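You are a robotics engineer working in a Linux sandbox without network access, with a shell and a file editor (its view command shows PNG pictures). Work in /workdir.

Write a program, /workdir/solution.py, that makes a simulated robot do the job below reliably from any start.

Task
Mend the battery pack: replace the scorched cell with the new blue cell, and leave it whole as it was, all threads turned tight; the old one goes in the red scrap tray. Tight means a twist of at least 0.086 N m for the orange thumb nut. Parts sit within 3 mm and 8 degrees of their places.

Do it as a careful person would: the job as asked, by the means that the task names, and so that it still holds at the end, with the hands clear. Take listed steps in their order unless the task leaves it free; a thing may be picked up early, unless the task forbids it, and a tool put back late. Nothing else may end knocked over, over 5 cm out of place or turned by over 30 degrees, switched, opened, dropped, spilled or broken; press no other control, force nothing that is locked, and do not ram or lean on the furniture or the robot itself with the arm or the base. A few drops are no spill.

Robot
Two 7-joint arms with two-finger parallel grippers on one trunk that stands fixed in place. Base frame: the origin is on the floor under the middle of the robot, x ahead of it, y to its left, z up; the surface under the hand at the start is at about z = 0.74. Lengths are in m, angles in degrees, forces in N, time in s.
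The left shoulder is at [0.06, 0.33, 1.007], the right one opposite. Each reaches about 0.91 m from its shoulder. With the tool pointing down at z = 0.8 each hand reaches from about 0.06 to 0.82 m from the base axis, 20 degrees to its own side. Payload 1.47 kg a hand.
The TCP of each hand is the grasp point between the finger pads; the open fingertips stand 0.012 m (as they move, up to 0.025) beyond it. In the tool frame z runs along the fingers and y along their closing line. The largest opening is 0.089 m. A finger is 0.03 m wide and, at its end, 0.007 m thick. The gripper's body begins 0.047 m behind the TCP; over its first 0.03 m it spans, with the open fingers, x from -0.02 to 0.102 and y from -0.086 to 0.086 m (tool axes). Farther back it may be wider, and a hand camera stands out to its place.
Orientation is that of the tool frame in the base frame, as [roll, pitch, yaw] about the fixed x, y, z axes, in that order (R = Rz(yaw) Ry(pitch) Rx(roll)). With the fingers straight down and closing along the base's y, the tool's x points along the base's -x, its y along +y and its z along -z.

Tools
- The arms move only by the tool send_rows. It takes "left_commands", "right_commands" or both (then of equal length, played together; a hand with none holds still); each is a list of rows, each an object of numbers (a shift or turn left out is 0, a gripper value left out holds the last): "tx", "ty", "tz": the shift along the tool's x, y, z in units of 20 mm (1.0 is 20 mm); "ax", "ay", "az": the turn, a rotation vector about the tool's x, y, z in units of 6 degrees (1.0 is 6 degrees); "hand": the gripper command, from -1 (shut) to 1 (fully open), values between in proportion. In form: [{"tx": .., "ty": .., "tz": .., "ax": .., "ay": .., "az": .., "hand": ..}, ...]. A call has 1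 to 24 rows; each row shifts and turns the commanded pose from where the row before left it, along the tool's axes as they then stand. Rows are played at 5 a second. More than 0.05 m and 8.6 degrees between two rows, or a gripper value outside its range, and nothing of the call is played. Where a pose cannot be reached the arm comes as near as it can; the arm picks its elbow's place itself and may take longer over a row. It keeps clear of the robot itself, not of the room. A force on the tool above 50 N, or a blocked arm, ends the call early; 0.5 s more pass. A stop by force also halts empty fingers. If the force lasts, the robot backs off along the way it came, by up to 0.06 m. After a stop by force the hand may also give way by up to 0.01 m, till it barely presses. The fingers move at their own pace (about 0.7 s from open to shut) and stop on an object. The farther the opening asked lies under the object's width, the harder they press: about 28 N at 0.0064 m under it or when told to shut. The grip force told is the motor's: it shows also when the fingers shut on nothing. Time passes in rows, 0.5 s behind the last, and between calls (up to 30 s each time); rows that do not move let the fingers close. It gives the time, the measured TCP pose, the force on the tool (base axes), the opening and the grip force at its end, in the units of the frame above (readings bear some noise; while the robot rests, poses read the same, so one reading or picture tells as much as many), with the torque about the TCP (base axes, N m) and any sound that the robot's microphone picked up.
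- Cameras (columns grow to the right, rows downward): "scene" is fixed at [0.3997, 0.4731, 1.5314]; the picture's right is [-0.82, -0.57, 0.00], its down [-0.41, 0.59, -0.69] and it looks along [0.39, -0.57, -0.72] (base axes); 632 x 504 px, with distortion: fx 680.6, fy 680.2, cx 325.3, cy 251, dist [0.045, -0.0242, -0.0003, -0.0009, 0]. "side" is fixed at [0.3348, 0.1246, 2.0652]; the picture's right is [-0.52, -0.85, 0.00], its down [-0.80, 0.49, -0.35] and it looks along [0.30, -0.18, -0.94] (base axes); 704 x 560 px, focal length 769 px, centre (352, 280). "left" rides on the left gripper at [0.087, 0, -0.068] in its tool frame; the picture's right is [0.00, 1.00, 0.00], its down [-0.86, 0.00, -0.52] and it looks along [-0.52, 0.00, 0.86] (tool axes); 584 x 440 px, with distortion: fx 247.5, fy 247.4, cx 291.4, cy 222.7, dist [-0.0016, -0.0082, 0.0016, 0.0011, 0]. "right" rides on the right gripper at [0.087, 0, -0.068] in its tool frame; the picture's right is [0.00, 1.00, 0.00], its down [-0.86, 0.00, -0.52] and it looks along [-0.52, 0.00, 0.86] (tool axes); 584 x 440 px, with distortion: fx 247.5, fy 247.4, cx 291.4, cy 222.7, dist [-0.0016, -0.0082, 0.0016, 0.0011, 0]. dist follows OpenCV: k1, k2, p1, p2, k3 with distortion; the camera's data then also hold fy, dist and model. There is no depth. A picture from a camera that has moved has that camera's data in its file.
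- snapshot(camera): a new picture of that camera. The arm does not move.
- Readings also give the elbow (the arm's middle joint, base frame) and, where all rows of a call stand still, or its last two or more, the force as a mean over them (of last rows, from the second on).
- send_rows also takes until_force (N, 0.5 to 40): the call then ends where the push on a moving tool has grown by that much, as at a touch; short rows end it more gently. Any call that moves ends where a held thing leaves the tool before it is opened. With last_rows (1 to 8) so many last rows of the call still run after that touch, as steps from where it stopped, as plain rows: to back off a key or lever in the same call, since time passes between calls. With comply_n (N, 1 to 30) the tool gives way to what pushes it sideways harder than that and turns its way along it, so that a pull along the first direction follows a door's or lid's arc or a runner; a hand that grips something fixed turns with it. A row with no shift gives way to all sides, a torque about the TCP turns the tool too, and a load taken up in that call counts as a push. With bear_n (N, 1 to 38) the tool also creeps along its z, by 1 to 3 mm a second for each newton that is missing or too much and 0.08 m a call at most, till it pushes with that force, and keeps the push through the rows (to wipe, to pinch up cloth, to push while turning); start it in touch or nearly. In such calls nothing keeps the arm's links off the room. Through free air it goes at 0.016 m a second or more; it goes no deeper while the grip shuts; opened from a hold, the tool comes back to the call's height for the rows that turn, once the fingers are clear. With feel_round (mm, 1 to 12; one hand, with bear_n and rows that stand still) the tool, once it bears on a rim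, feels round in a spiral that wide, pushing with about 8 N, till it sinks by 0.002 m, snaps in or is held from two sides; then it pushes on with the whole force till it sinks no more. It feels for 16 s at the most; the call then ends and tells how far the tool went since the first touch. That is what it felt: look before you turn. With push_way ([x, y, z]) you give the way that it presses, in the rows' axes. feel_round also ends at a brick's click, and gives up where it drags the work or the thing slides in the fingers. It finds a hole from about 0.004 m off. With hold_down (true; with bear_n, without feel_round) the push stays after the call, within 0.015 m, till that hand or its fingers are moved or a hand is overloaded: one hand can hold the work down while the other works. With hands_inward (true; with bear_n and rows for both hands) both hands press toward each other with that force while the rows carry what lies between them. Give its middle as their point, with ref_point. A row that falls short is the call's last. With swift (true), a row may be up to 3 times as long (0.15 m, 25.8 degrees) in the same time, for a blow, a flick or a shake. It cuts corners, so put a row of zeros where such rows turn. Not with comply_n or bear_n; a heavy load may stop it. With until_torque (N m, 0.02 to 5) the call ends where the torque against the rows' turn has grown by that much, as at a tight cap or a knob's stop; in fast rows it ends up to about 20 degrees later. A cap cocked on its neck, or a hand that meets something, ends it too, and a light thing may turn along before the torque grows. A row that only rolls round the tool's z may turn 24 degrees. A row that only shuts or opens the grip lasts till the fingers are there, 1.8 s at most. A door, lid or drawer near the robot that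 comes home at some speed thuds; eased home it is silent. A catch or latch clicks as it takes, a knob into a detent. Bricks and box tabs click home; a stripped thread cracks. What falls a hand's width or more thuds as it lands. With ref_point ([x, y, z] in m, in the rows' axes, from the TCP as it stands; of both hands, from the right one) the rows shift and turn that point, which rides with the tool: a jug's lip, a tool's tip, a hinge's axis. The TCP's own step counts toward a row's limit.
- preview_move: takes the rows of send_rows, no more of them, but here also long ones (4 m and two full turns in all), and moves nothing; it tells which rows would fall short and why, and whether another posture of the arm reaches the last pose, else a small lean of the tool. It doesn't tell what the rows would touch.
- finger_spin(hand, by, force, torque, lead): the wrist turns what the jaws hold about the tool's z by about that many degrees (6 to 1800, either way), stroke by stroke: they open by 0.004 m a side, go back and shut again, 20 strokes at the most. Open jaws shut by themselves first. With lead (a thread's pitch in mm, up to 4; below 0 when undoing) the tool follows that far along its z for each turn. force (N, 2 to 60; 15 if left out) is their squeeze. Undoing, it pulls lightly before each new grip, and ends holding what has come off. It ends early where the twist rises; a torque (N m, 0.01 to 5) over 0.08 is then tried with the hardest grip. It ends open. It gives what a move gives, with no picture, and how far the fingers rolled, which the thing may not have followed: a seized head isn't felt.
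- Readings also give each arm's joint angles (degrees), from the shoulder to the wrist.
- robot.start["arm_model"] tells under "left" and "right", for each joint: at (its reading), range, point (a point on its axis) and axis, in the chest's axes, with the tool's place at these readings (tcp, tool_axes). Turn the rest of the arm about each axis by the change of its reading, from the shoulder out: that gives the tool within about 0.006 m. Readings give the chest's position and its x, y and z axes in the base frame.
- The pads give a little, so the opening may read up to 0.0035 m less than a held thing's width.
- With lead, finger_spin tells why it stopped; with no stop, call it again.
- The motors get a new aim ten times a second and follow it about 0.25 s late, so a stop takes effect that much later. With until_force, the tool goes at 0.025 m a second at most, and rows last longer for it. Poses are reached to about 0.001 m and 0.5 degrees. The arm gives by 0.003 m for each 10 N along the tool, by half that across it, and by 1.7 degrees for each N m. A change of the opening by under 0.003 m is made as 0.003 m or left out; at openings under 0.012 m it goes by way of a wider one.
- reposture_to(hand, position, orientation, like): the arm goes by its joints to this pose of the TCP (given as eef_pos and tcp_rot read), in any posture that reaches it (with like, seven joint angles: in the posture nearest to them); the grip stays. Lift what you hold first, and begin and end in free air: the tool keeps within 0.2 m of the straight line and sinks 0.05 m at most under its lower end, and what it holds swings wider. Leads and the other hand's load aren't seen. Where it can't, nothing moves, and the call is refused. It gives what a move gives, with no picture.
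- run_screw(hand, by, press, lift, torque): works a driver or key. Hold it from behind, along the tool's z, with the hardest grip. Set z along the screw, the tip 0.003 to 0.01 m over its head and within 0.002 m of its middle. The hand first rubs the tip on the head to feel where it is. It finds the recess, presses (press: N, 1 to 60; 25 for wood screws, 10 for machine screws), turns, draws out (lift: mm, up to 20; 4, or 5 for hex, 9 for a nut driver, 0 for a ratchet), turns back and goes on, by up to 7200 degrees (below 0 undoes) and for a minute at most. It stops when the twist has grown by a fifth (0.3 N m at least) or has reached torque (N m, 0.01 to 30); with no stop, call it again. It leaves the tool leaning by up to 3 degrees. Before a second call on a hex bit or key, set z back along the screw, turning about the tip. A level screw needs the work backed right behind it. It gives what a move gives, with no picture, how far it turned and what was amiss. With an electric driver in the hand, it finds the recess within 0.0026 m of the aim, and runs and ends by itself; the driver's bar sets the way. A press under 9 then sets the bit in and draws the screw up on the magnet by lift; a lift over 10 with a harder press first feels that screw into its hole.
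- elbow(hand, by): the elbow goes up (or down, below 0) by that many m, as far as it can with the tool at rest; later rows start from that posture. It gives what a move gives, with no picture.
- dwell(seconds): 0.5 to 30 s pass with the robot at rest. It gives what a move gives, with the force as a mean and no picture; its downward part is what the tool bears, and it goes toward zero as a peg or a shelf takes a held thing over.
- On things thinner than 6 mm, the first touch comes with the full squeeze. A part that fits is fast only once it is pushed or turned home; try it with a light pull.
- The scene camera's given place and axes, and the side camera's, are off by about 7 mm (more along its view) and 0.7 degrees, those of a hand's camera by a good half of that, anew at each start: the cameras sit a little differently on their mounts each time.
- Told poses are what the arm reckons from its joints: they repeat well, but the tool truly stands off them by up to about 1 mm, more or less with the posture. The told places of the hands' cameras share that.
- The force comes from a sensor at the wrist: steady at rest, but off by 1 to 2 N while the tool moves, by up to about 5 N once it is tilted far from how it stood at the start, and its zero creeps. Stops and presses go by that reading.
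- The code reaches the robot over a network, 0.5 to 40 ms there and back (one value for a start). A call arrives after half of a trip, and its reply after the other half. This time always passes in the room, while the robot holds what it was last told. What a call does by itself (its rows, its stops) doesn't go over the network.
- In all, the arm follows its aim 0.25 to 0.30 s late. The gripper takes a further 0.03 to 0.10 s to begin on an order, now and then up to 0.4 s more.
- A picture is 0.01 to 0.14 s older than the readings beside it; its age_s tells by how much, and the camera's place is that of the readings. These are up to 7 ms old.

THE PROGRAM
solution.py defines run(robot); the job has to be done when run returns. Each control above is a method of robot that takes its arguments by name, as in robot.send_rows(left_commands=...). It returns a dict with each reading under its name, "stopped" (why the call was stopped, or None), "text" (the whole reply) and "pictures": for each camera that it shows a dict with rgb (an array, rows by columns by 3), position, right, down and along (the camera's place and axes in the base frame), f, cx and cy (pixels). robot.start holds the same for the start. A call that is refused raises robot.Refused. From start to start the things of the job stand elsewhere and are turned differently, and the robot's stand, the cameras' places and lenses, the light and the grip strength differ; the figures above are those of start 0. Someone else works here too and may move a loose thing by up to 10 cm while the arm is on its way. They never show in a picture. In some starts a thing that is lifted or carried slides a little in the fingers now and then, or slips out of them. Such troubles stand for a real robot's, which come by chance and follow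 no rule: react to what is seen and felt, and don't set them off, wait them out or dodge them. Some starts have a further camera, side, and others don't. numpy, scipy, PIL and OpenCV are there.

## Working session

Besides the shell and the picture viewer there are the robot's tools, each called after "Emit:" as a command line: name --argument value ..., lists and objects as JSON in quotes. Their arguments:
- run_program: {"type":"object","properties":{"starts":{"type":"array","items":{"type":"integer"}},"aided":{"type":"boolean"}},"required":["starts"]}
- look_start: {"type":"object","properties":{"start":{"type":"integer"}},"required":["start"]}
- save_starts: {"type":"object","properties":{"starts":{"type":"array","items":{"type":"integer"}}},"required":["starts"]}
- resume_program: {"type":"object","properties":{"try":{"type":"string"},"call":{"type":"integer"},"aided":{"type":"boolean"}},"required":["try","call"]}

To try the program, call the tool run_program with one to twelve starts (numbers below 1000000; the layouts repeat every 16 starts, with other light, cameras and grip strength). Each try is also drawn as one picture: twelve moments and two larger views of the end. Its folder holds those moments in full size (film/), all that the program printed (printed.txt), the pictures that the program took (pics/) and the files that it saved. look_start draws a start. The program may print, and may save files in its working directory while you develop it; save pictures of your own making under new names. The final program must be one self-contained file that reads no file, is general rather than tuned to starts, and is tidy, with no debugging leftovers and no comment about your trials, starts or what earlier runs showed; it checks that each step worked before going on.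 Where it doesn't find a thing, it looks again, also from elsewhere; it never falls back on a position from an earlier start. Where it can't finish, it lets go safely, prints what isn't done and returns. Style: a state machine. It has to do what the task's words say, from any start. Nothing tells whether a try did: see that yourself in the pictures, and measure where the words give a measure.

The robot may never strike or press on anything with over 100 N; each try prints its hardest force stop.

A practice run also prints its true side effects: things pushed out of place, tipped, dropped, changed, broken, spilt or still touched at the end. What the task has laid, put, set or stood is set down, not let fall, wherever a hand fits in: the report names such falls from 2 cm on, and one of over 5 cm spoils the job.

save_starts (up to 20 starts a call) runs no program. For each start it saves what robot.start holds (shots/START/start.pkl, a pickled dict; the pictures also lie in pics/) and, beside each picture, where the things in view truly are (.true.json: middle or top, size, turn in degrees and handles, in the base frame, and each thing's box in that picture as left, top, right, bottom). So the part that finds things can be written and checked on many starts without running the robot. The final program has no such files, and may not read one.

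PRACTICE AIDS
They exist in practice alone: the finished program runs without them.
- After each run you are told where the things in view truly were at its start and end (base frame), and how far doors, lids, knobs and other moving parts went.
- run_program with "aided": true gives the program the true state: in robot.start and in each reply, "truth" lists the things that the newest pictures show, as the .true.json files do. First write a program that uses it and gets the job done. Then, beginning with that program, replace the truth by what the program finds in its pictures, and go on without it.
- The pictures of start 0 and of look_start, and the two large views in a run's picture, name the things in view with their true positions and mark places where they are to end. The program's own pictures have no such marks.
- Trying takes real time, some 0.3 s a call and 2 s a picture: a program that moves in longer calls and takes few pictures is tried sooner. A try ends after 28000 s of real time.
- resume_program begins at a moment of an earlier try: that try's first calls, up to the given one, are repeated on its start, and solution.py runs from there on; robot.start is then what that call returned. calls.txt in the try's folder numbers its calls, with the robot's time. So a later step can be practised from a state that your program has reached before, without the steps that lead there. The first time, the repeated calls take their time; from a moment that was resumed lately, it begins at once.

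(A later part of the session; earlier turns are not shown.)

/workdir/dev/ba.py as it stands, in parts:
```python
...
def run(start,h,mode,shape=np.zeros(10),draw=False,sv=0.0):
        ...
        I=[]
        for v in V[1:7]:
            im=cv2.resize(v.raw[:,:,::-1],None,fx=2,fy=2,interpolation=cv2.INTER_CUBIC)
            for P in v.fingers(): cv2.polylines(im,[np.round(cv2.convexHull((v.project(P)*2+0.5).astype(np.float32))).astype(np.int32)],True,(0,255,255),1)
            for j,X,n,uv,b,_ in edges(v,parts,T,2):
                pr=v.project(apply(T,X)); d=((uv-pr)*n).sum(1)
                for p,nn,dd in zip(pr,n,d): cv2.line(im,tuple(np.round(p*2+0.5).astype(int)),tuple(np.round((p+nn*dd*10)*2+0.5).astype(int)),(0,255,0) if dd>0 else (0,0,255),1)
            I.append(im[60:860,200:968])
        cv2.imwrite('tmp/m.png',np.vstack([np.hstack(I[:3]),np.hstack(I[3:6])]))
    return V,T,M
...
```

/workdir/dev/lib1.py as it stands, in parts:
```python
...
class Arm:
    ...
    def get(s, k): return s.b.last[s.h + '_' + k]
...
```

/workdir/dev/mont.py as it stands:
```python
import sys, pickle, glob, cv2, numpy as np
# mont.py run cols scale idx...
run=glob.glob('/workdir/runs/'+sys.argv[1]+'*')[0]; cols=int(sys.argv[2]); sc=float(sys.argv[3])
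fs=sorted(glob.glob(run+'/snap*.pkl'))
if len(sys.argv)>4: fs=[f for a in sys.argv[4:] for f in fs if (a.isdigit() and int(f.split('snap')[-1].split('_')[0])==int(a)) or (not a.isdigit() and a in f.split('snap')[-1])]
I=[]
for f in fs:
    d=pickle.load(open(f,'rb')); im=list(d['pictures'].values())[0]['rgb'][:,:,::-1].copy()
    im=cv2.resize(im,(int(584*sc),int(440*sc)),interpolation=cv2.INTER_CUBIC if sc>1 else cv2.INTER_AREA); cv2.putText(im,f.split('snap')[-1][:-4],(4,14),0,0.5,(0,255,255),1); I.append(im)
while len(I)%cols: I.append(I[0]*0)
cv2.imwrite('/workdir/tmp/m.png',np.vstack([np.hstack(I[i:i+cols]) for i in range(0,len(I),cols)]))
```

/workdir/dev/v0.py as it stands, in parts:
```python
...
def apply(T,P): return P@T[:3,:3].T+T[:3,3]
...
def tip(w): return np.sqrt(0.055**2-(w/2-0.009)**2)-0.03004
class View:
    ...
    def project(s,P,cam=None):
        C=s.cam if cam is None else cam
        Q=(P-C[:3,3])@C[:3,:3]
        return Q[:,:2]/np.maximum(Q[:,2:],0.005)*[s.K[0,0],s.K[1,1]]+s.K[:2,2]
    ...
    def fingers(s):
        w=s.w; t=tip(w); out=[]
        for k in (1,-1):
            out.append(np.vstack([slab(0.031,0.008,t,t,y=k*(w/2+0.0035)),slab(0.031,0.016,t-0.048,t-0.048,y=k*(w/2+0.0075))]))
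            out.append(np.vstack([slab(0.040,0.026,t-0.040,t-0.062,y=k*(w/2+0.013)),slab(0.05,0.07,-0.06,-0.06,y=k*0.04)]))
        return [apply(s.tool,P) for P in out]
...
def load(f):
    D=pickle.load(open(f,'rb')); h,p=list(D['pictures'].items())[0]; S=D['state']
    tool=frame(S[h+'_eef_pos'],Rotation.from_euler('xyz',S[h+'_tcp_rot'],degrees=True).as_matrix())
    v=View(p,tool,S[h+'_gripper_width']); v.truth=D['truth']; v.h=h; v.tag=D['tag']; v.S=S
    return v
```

```bash
cd /workdir; cat > dev/fo.py <<'E'
import sys; sys.path.insert(0,'dev')
from v0 import *
B=pickle.load(open('tmp/ba_tool.pkl','rb')); I=[]
for name,M,T,off in B:
    v=load(sorted(glob.glob(f'runs/014_start{name[:-1]}/snap*_{name[-1]}cal180.pkl'))[0]); v.told[:3,3]=apply(v.tool,np.array([[0.087,0,-0.068]]))[0]; v.mount=M
    S=5; im=cv2.resize((v.raw[:,:,::-1]/255.)**0.6*255,None,fx=S,fy=S,interpolation=cv2.INTER_CUBIC).clip(0,255).astype(np.uint8)
    for P in v.fingers(): cv2.polylines(im,[np.round(cv2.convexHull(((v.project(P)+0.5)*S-0.5).astype(np.float32))).astype(np.int32)],True,(0,255,255),1)
    row=[]
    for k in (-1,1):
        c=(v.project(apply(v.tool,np.array([[0.015,k*(v.w/2+0.003),tip(v.w)]])))[0]*S).astype(int)
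        row.append(im[c[1]-50:c[1]+250,c[0]-140:c[0]+140])
    o=np.hstack(row).copy(); cv2.putText(o,name,(250,20),0,0.7,(0,0,255),2); I.append(o)
cv2.imwrite('tmp/m.png',np.vstack([np.hstack(I[i:i+3]) for i in range(0,12,3)]))
E
python dev/fo.py
```

```text
(no output)
```

View /workdir/tmp/m.png

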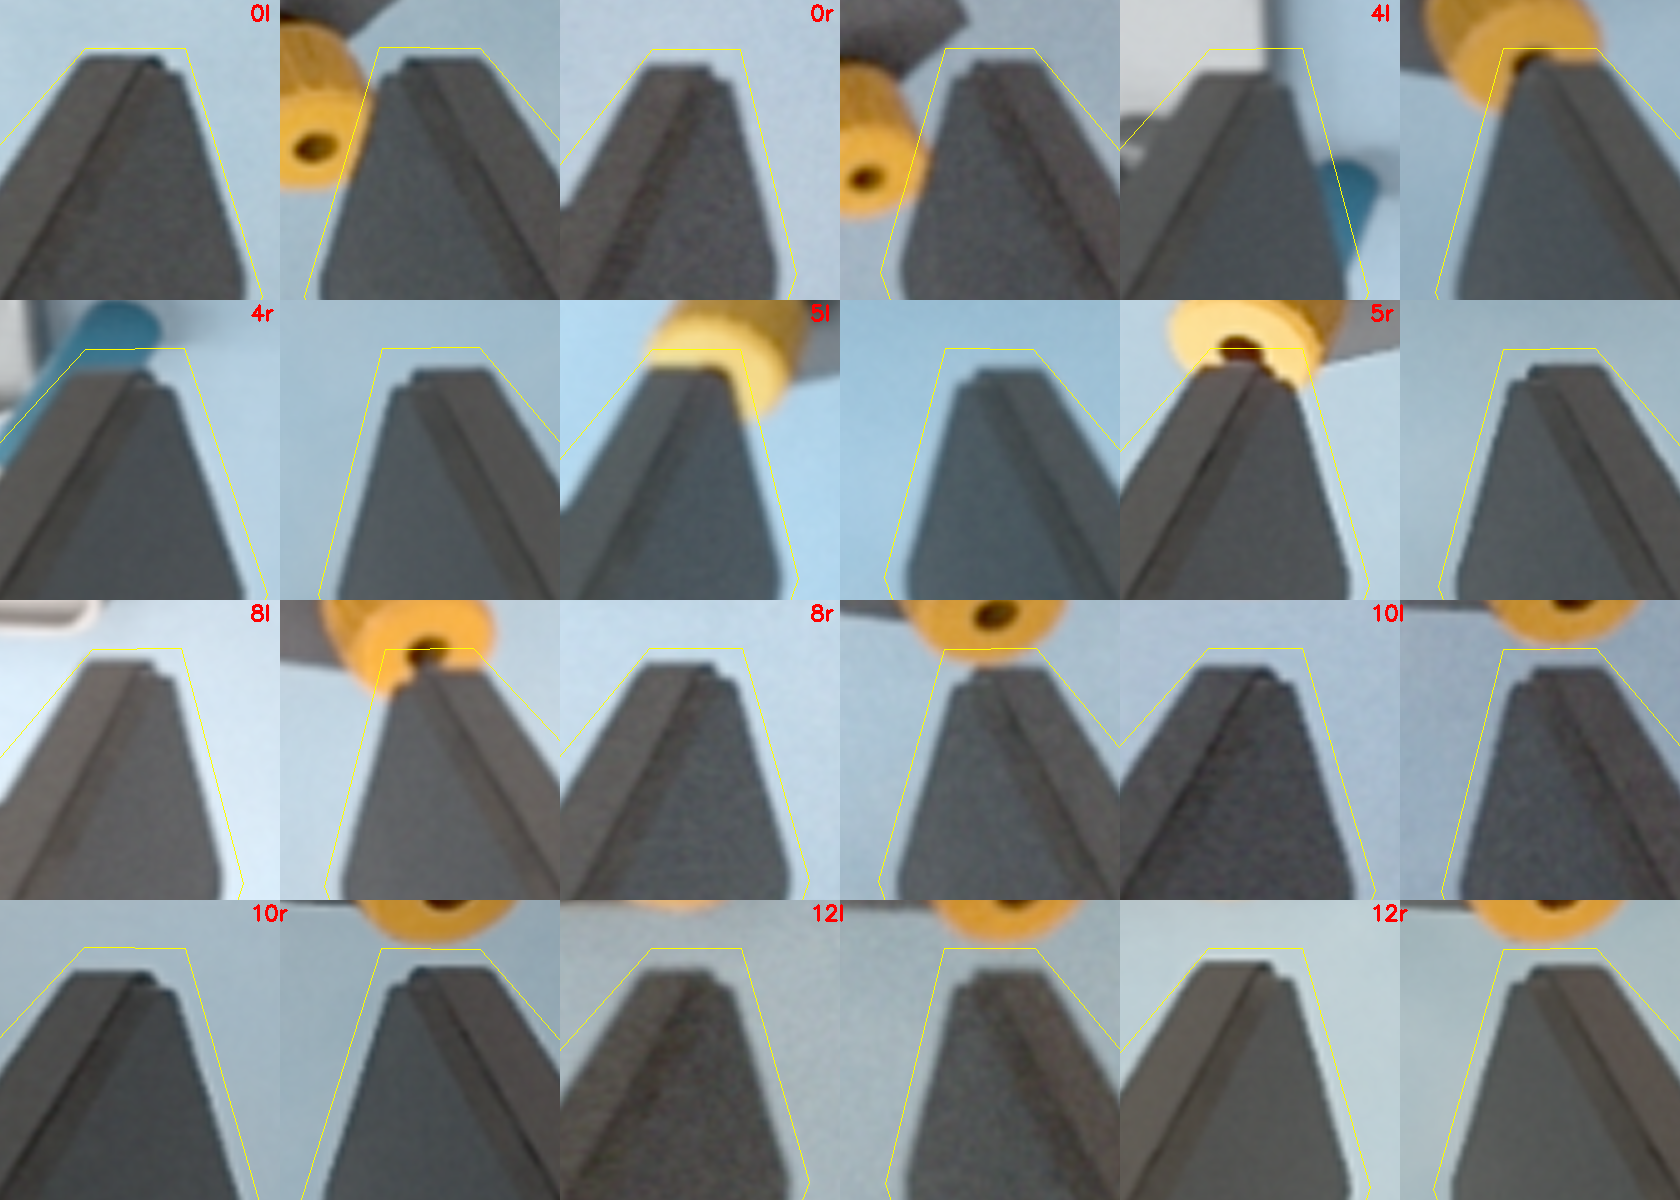

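```bash
cd /workdir; cat dev/e9.py; echo ------; cat dev/e10.py; echo -----; sed -n 1,12p runs/012_start7/printed.txt | cut -c1-260; grep -c . runs/012_start7/printed.txt; grep '   >' runs/0*/printed.txt | sed 's/.*   > //; s/[-0-9.]\+/N/g' | sort | uniq -c | sort -rn | head -20
```

```text
def run(robot):
    b = Bot(robot); a = b.R
    def T(*n): return [(t['centre'],t['yaw'],t['tilt']) for k in n for t in things(b.last,k) if 'centre' in t and t['centre'][0]>0.45 and t['centre'][1]<0]
    a.sync(); a.grip(0.028); a.sync(); a.move([0.5135,-0.133,0.863], down(150)); a.still(); a.show()
    a.grip(0.0); a.show()
    for i in range(30):
        a.send(a.roll_rows(4)+[dict(tx=0.0)]*2); print(a.get('tcp_rot')[2], a.get('moment'), a.get('mean force'), a.get('grip_force'), T('nut','holder'), *[l for l in b.last['text'].split('\n') if not l.startswith(('left','right','chest','time'))])
    a.grip(0.028); a.still(); a.show()
    r=b.call('finger_spin', hand='right', by=90, force=60, torque=0.2); a.show(); print(T('nut','holder'))
------
def run(robot):
    b = Bot(robot); a = b.R
    H = things(robot.start,'holder')[0]
    c = np.array(H['centre']); yaw = H['yaw']; u = unit(yaw)
    def T(): return [(t['centre'][:2],t['yaw']) for k in ('nut','holder') for t in things(b.last,k)]
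    def ex(): return ' '.join(l[:60] for l in b.last['text'].split('\n') if not l.startswith(('left','right','chest','time')))
    b.L.move([0.35,0.3,1.05])
    n = c + 0.067*u
    a.move([n[0], n[1], 0.92], down(160), w=0.03); b.snap('right')
    for thr,rate in [(0.04,3),(0.06,3),(0.08,3),(0.10,3),(0.12,3),(0.15,3),(0.2,3),(0.3,3),(0.3,8)]:
        a.sync(); a.move([n[0], n[1], 0.863], down(160), step=0.01); a.still(); m0=a.get('moment')
        a.grip(0.0); m1=a.get('moment')
        r=a.send([dict(az=rate/6)]*12, until_torque=thr)
        print(thr, rate, 'turned %.1f'%(160-a.get('tcp_rot')[2]), m0[2], m1[2], a.get('moment'), a.get('grip_force'), T(), ex())
        ms=[]
        for i in range(4):
            b.call('dwell',seconds=0.5); ms.append(a.get('moment')[2])
        print('      ',ms, T())
        a.grip(0.028)
-----
0.04 3 turned 2.9 0.0 0.02 [-0.13, 0.03, -0.03] 27.8 [([0.517, 0.008], -91.0), ([0.515, -0.126], -94.0), ([0.516, -0.059], -91.0)] stopped in row 3 (right hand): the torque grew by the amount
       [-0.01, 0.03, 0.04, -0.02] [([0.517, 0.008], -91.0), ([0.515, -0.126], -94.0), ([0.516, -0.059], -91.0)]
0.06 3 turned 0.5 0.0 -0.04 [-0.09, -0.04, -0.04] 27.7 [([0.517, 0.008], -91.0), ([0.515, -0.126], -94.0), ([0.516, -0.059], -91.0)] stopped in row 2 (right hand): the torque grew by the amount
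       [0.01, 0.0, 0.0, 0.04] [([0.517, 0.008], -91.0), ([0.515, -0.126], -94.0), ([0.516, -0.059], -91.0)]
0.08 3 turned 2.5 -0.01 0.01 [-0.01, -0.03, -0.06] 28.0 [([0.517, 0.008], -91.0), ([0.515, -0.126], -97.0), ([0.516, -0.059], -91.0)] stopped in row 3 (right hand): the torque grew by the amount
       [-0.03, 0.04, 0.01, 0.0] [([0.517, 0.008], -91.0), ([0.515, -0.126], -97.0), ([0.516, -0.059], -91.0)]
0.1 3 turned 2.7 -0.01 -0.02 [-0.07, 0.03, -0.06] 27.7 [([0.517, 0.008], -91.0), ([0.515, -0.126], -100.0), ([0.516, -0.059], -91.0)] stopped in row 3 (right hand): the torque grew by the amount
       [-0.02, -0.02, -0.02, -0.02] [([0.517, 0.008], -91.0), ([0.515, -0.126], -100.0), ([0.516, -0.059], -91.0)]
0.12 3 turned 3.8 -0.01 0.0 [-0.03, -0.02, -0.05] 27.7 [([0.517, 0.008], -91.0), ([0.515, -0.126], -103.0), ([0.516, -0.059], -91.0)] stopped in row 3 (right hand): the torque grew by the amount
       [-0.02, -0.02, -0.01, -0.01] [([0.517, 0.008], -91.0), ([0.515, -0.126], -103.0), ([0.516, -0.059], -91.0)]
0.15 3 turned 7.1 0.0 -0.02 [-0.13, 0.09, -0.08] 27.8 [([0.517, 0.008], -91.0), ([0.515, -0.126], -110.0), ([0.516, -0.059], -91.0)] stopped in row 3 (right hand): the torque grew by the amount
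       [-0.02, -0.02, -0.02, -0.02] [([0.517, 0.008], -91.0), ([0.515, -0.126], -110.0), ([0.516, -0.059], -91.0)]
18
      6 right joints allow a turn about the tool's z of: [N, N]
      4 stopped in row N (right hand): the force on the tool changed by as much as was asked; the commanded pose now lies on the row's line, as far along as the tool got
      3 strokes: N
      3 fingers rolled: N
      1 stopped: the twist at the wrist rose to the torque asked for
      1 stopped in row N (right hand): the torque grew by the amount asked; the commanded pose is now the measured one
```

```bash
cd /workdir; cat dev/e8.py | head -70; python - <<'E'
import pickle,glob,numpy as np
d=pickle.load(open('runs/014_start0/snap03_lcal60.pkl','rb')); print(d['state']['text'][:1200]); print(d['state']["left joints allow a turn about the tool's z of"])
s=pickle.load(open('shots/0/start.pkl','rb')); print(s['arm_model']['left'])
for f in sorted(glob.glob('runs/014_start8/snap*.pkl')):
    d=pickle.load(open(f,'rb')); h=list(d['pictures'])[0]; S=d['state']; print(d['tag'],S[h+'_eef_pos'],S[h+'_joint angles'],S.get(h+" joints allow a turn about the tool's z of"))
E
```

```text
def run(robot):
    b = Bot(robot); a = b.R
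    def T(*n): return [(t['centre'],t['yaw'],t['tilt']) for k in n for t in things(b.last,k) if 'centre' in t and t['centre'][0]>0.45 and t['centre'][1]<0]
    a.sync(); a.show(); print(T('nut','holder'))
    c = a.p.copy(); R0 = down(170)
    for i in range(14):
        r=a.send(a.roll_rows(240, 0.0008*240/360), until_torque=0.05); a.show('turn'); print(T('nut','holder'))
        if r['stopped']: break
        a.sync()
        a.send([dict(hand=hcmd(0.028))]+a.roll_rows(-240)); a.sync()
        a.send(a.plan([c[0],c[1],max(0.8632,c[2]-(i+1)*0.00053)],R0)+[dict(hand=hcmd(0.014))]); a.show('grip')
    for i in range(16):
        a.send(a.roll_rows(3)+[dict(tx=0.0)]*2); print(a.get('tcp_rot')[2], a.get('moment'), a.get('mean force'), T('nut','holder'), [l for l in b.last['text'].split('\n') if not l.startswith(('left','right','chest','time'))])
    print(b.last['text'])
time: 12.2
left_eef_pos: [0.6274, -0.0612, 0.9109]
left_tcp_rot: [-179.9, -0.1, -120.1]
left_contact_force: [0.4, 0.0, -0.2]
left_moment: [0.0, 0.06, 0.0]
left_gripper_width: 0.0889
left_grip_force: 0.1
left_joint angles: [45.6, 53.3, -24.3, 49.6, 19.8, 80.1, -93.0]
left_elbow: [0.26, 0.157, 1.1439]
right_eef_pos: [0.3198, -0.36, 1.0503]
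right_tcp_rot: [180.0, 0.0, -180.0]
right_contact_force: [0.1, -0.2, 0.0]
right_moment: [0.02, 0.01, 0.0]
right_gripper_width: 0.0889
right_grip_force: 0.1
right_joint angles: [51.0, -58.1, -34.1, 137.3, -28.5, 95.1, -151.5]
right_elbow: [-0.059, -0.5241, 1.1992]
left joints allow a turn about the tool's z of: [90.0, -280.0]
chest position: [0.0001, -0.0002, 1.0069]
chest axes: [[1.0, 0.0, -0.0001], [0.0, 1.0, 0.0], [0.0001, 0.0, 1.0]]
[90.0, -280.0]
{'at': [39.11, -17.06, -14.62, 119.19, -4.28, 77.33, -153.86], 'range': [[-175.0, 175.0], [-116.0, 118.0], [-175.0, 175.0], [-3.0, 181.0], [-175.0, 175.0], [-95.0, 178.0], [-175.0, 175.0]], 'point': [[0.06, 0.33, 0.0], [0.06, 0.33, 0.0], [-0.0067, 0.3842, 0.2801], [0.0393, 0.3639, 0.295], [0.3573, 0.2149, 0.2956], [0.3573, 0.2149, 0.2956], [0.4257, 0.1814, 0.1987]], 'axis': [[0.0, 0.0, -1.0], [0.6308, 0.776, 0.0], [0.2277, -0.1851, -0.956], [0.4231, 0.9031, -0.0741], [-0.8767, 0.4287, 0.2183], [0.439, 0.8985, -0.0013], [-0.0004, 0.0016, 1.0]], 'slides': [False, False, False, False, False, False, False], 'tcp': [0.4257, 0.1812, 0.0489], 'tool_axes': [[-1.0, -0.0017, -0.0004], [-0.0017, 1.0, -0.0016], [0.0004, -0.0016, -1.0]]}
lsurvey [0.5599, 0.119, 1.0396] [55.6, 15.6, -38.5, 89.0, 9.8, 78.9, -163.9] [10.0, -360.0]
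lcal0 [0.5469, 0.0867, 0.9703] [60.2, 17.5, -38.5, 98.4, 11.7, 68.2, -161.5] [10.0, -360.0]
lcal0 [0.5776, 0.0876, 0.8998] [54.3, 26.9, -34.8, 97.6, 17.2, 60.9, -166.1] [10.0, -360.0]
lcal60 [0.5671, 0.0694, 0.9106] [65.3, 29.2, -46.2, 97.1, 23.3, 63.6, -107.6] [70.0, -300.0]
lcal120 [0.5869, 0.0701, 0.9201] [67.8, 36.5, -54.7, 90.4, 31.1, 69.5, -53.0] [130.0, -240.0]
lcal180 [0.5767, 0.0868, 0.9004] [76.1, 42.5, -66.9, 96.0, 41.5, 70.0, -0.5] [190.0, -190.0]
lmid [0.5773, 0.0872, 0.9206] [66.7, 31.1, -51.6, 95.5, 26.2, 66.3, -81.8] [100.0, -280.0]
lcell [0.5741, 0.3044, 0.9312] [-7.7, 10.7, 11.1, 110.1, -2.2, 59.6, -175.7] [0.0, -350.0]
lcell2 [0.5732, 0.3035, 0.8592] [-7.1, 16.0, 10.8, 115.7, -4.6, 48.7, -173.8] [0.0, -360.0]
rsurvey [0.5619, -0.1201, 1.0408] [43.4, 13.9, -24.1, 88.8, 5.8, 78.5, -161.2] [360.0, -10.0]
rcal0 [0.5465, 0.0865, 0.9694] [51.2, 36.6, -16.9, 66.7, 10.1, 78.1, -144.5] [340.0, -30.0]
rcal0 [0.5774, 0.086, 0.8996] [47.9, 44.1, -15.0, 65.7, 10.9, 71.6, -146.4] [340.0, -30.0]
rcal60 [0.5669, 0.1041, 0.9103] [55.0, 46.2, -25.1, 62.5, 18.4, 74.8, -87.8] [280.0, -90.0]
rcal120 [0.5872, 0.104, 0.9199] [55.2, 53.2, -33.9, 51.3, 26.6, 81.7, -30.8] [210.0, -150.0]
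rcal180 [0.5765, 0.0869, 0.9008] [63.6, 50.9, -44.1, 64.3, 33.6, 76.8, 23.6] [160.0, -210.0]
rmid [0.5765, 0.0876, 0.9208] [56.5, 46.1, -30.7, 62.8, 22.3, 76.3, -61.2] [250.0, -120.0]
rscrap [0.6023, -0.0979, 0.9298] [39.2, 26.0, -20.0, 90.2, 9.7, 65.4, -162.8] [360.0, -10.0]
```

```bash
cd /workdir; python dev/mont.py 008_start7 3 1.0; cp tmp/m.png tmp/a.png; python dev/mont.py 006_start7 3 1.0 0 1 2 3 5 7; python -c "
import cv2,numpy as np
cv2.imwrite('tmp/m.png',cv2.resize(np.vstack([cv2.imread('tmp/a.png'),cv2.imread('tmp/m.png')]),None,fx=0.85,fy=0.85,interpolation=cv2.INTER_AREA))"
```

```text
(no output)
```

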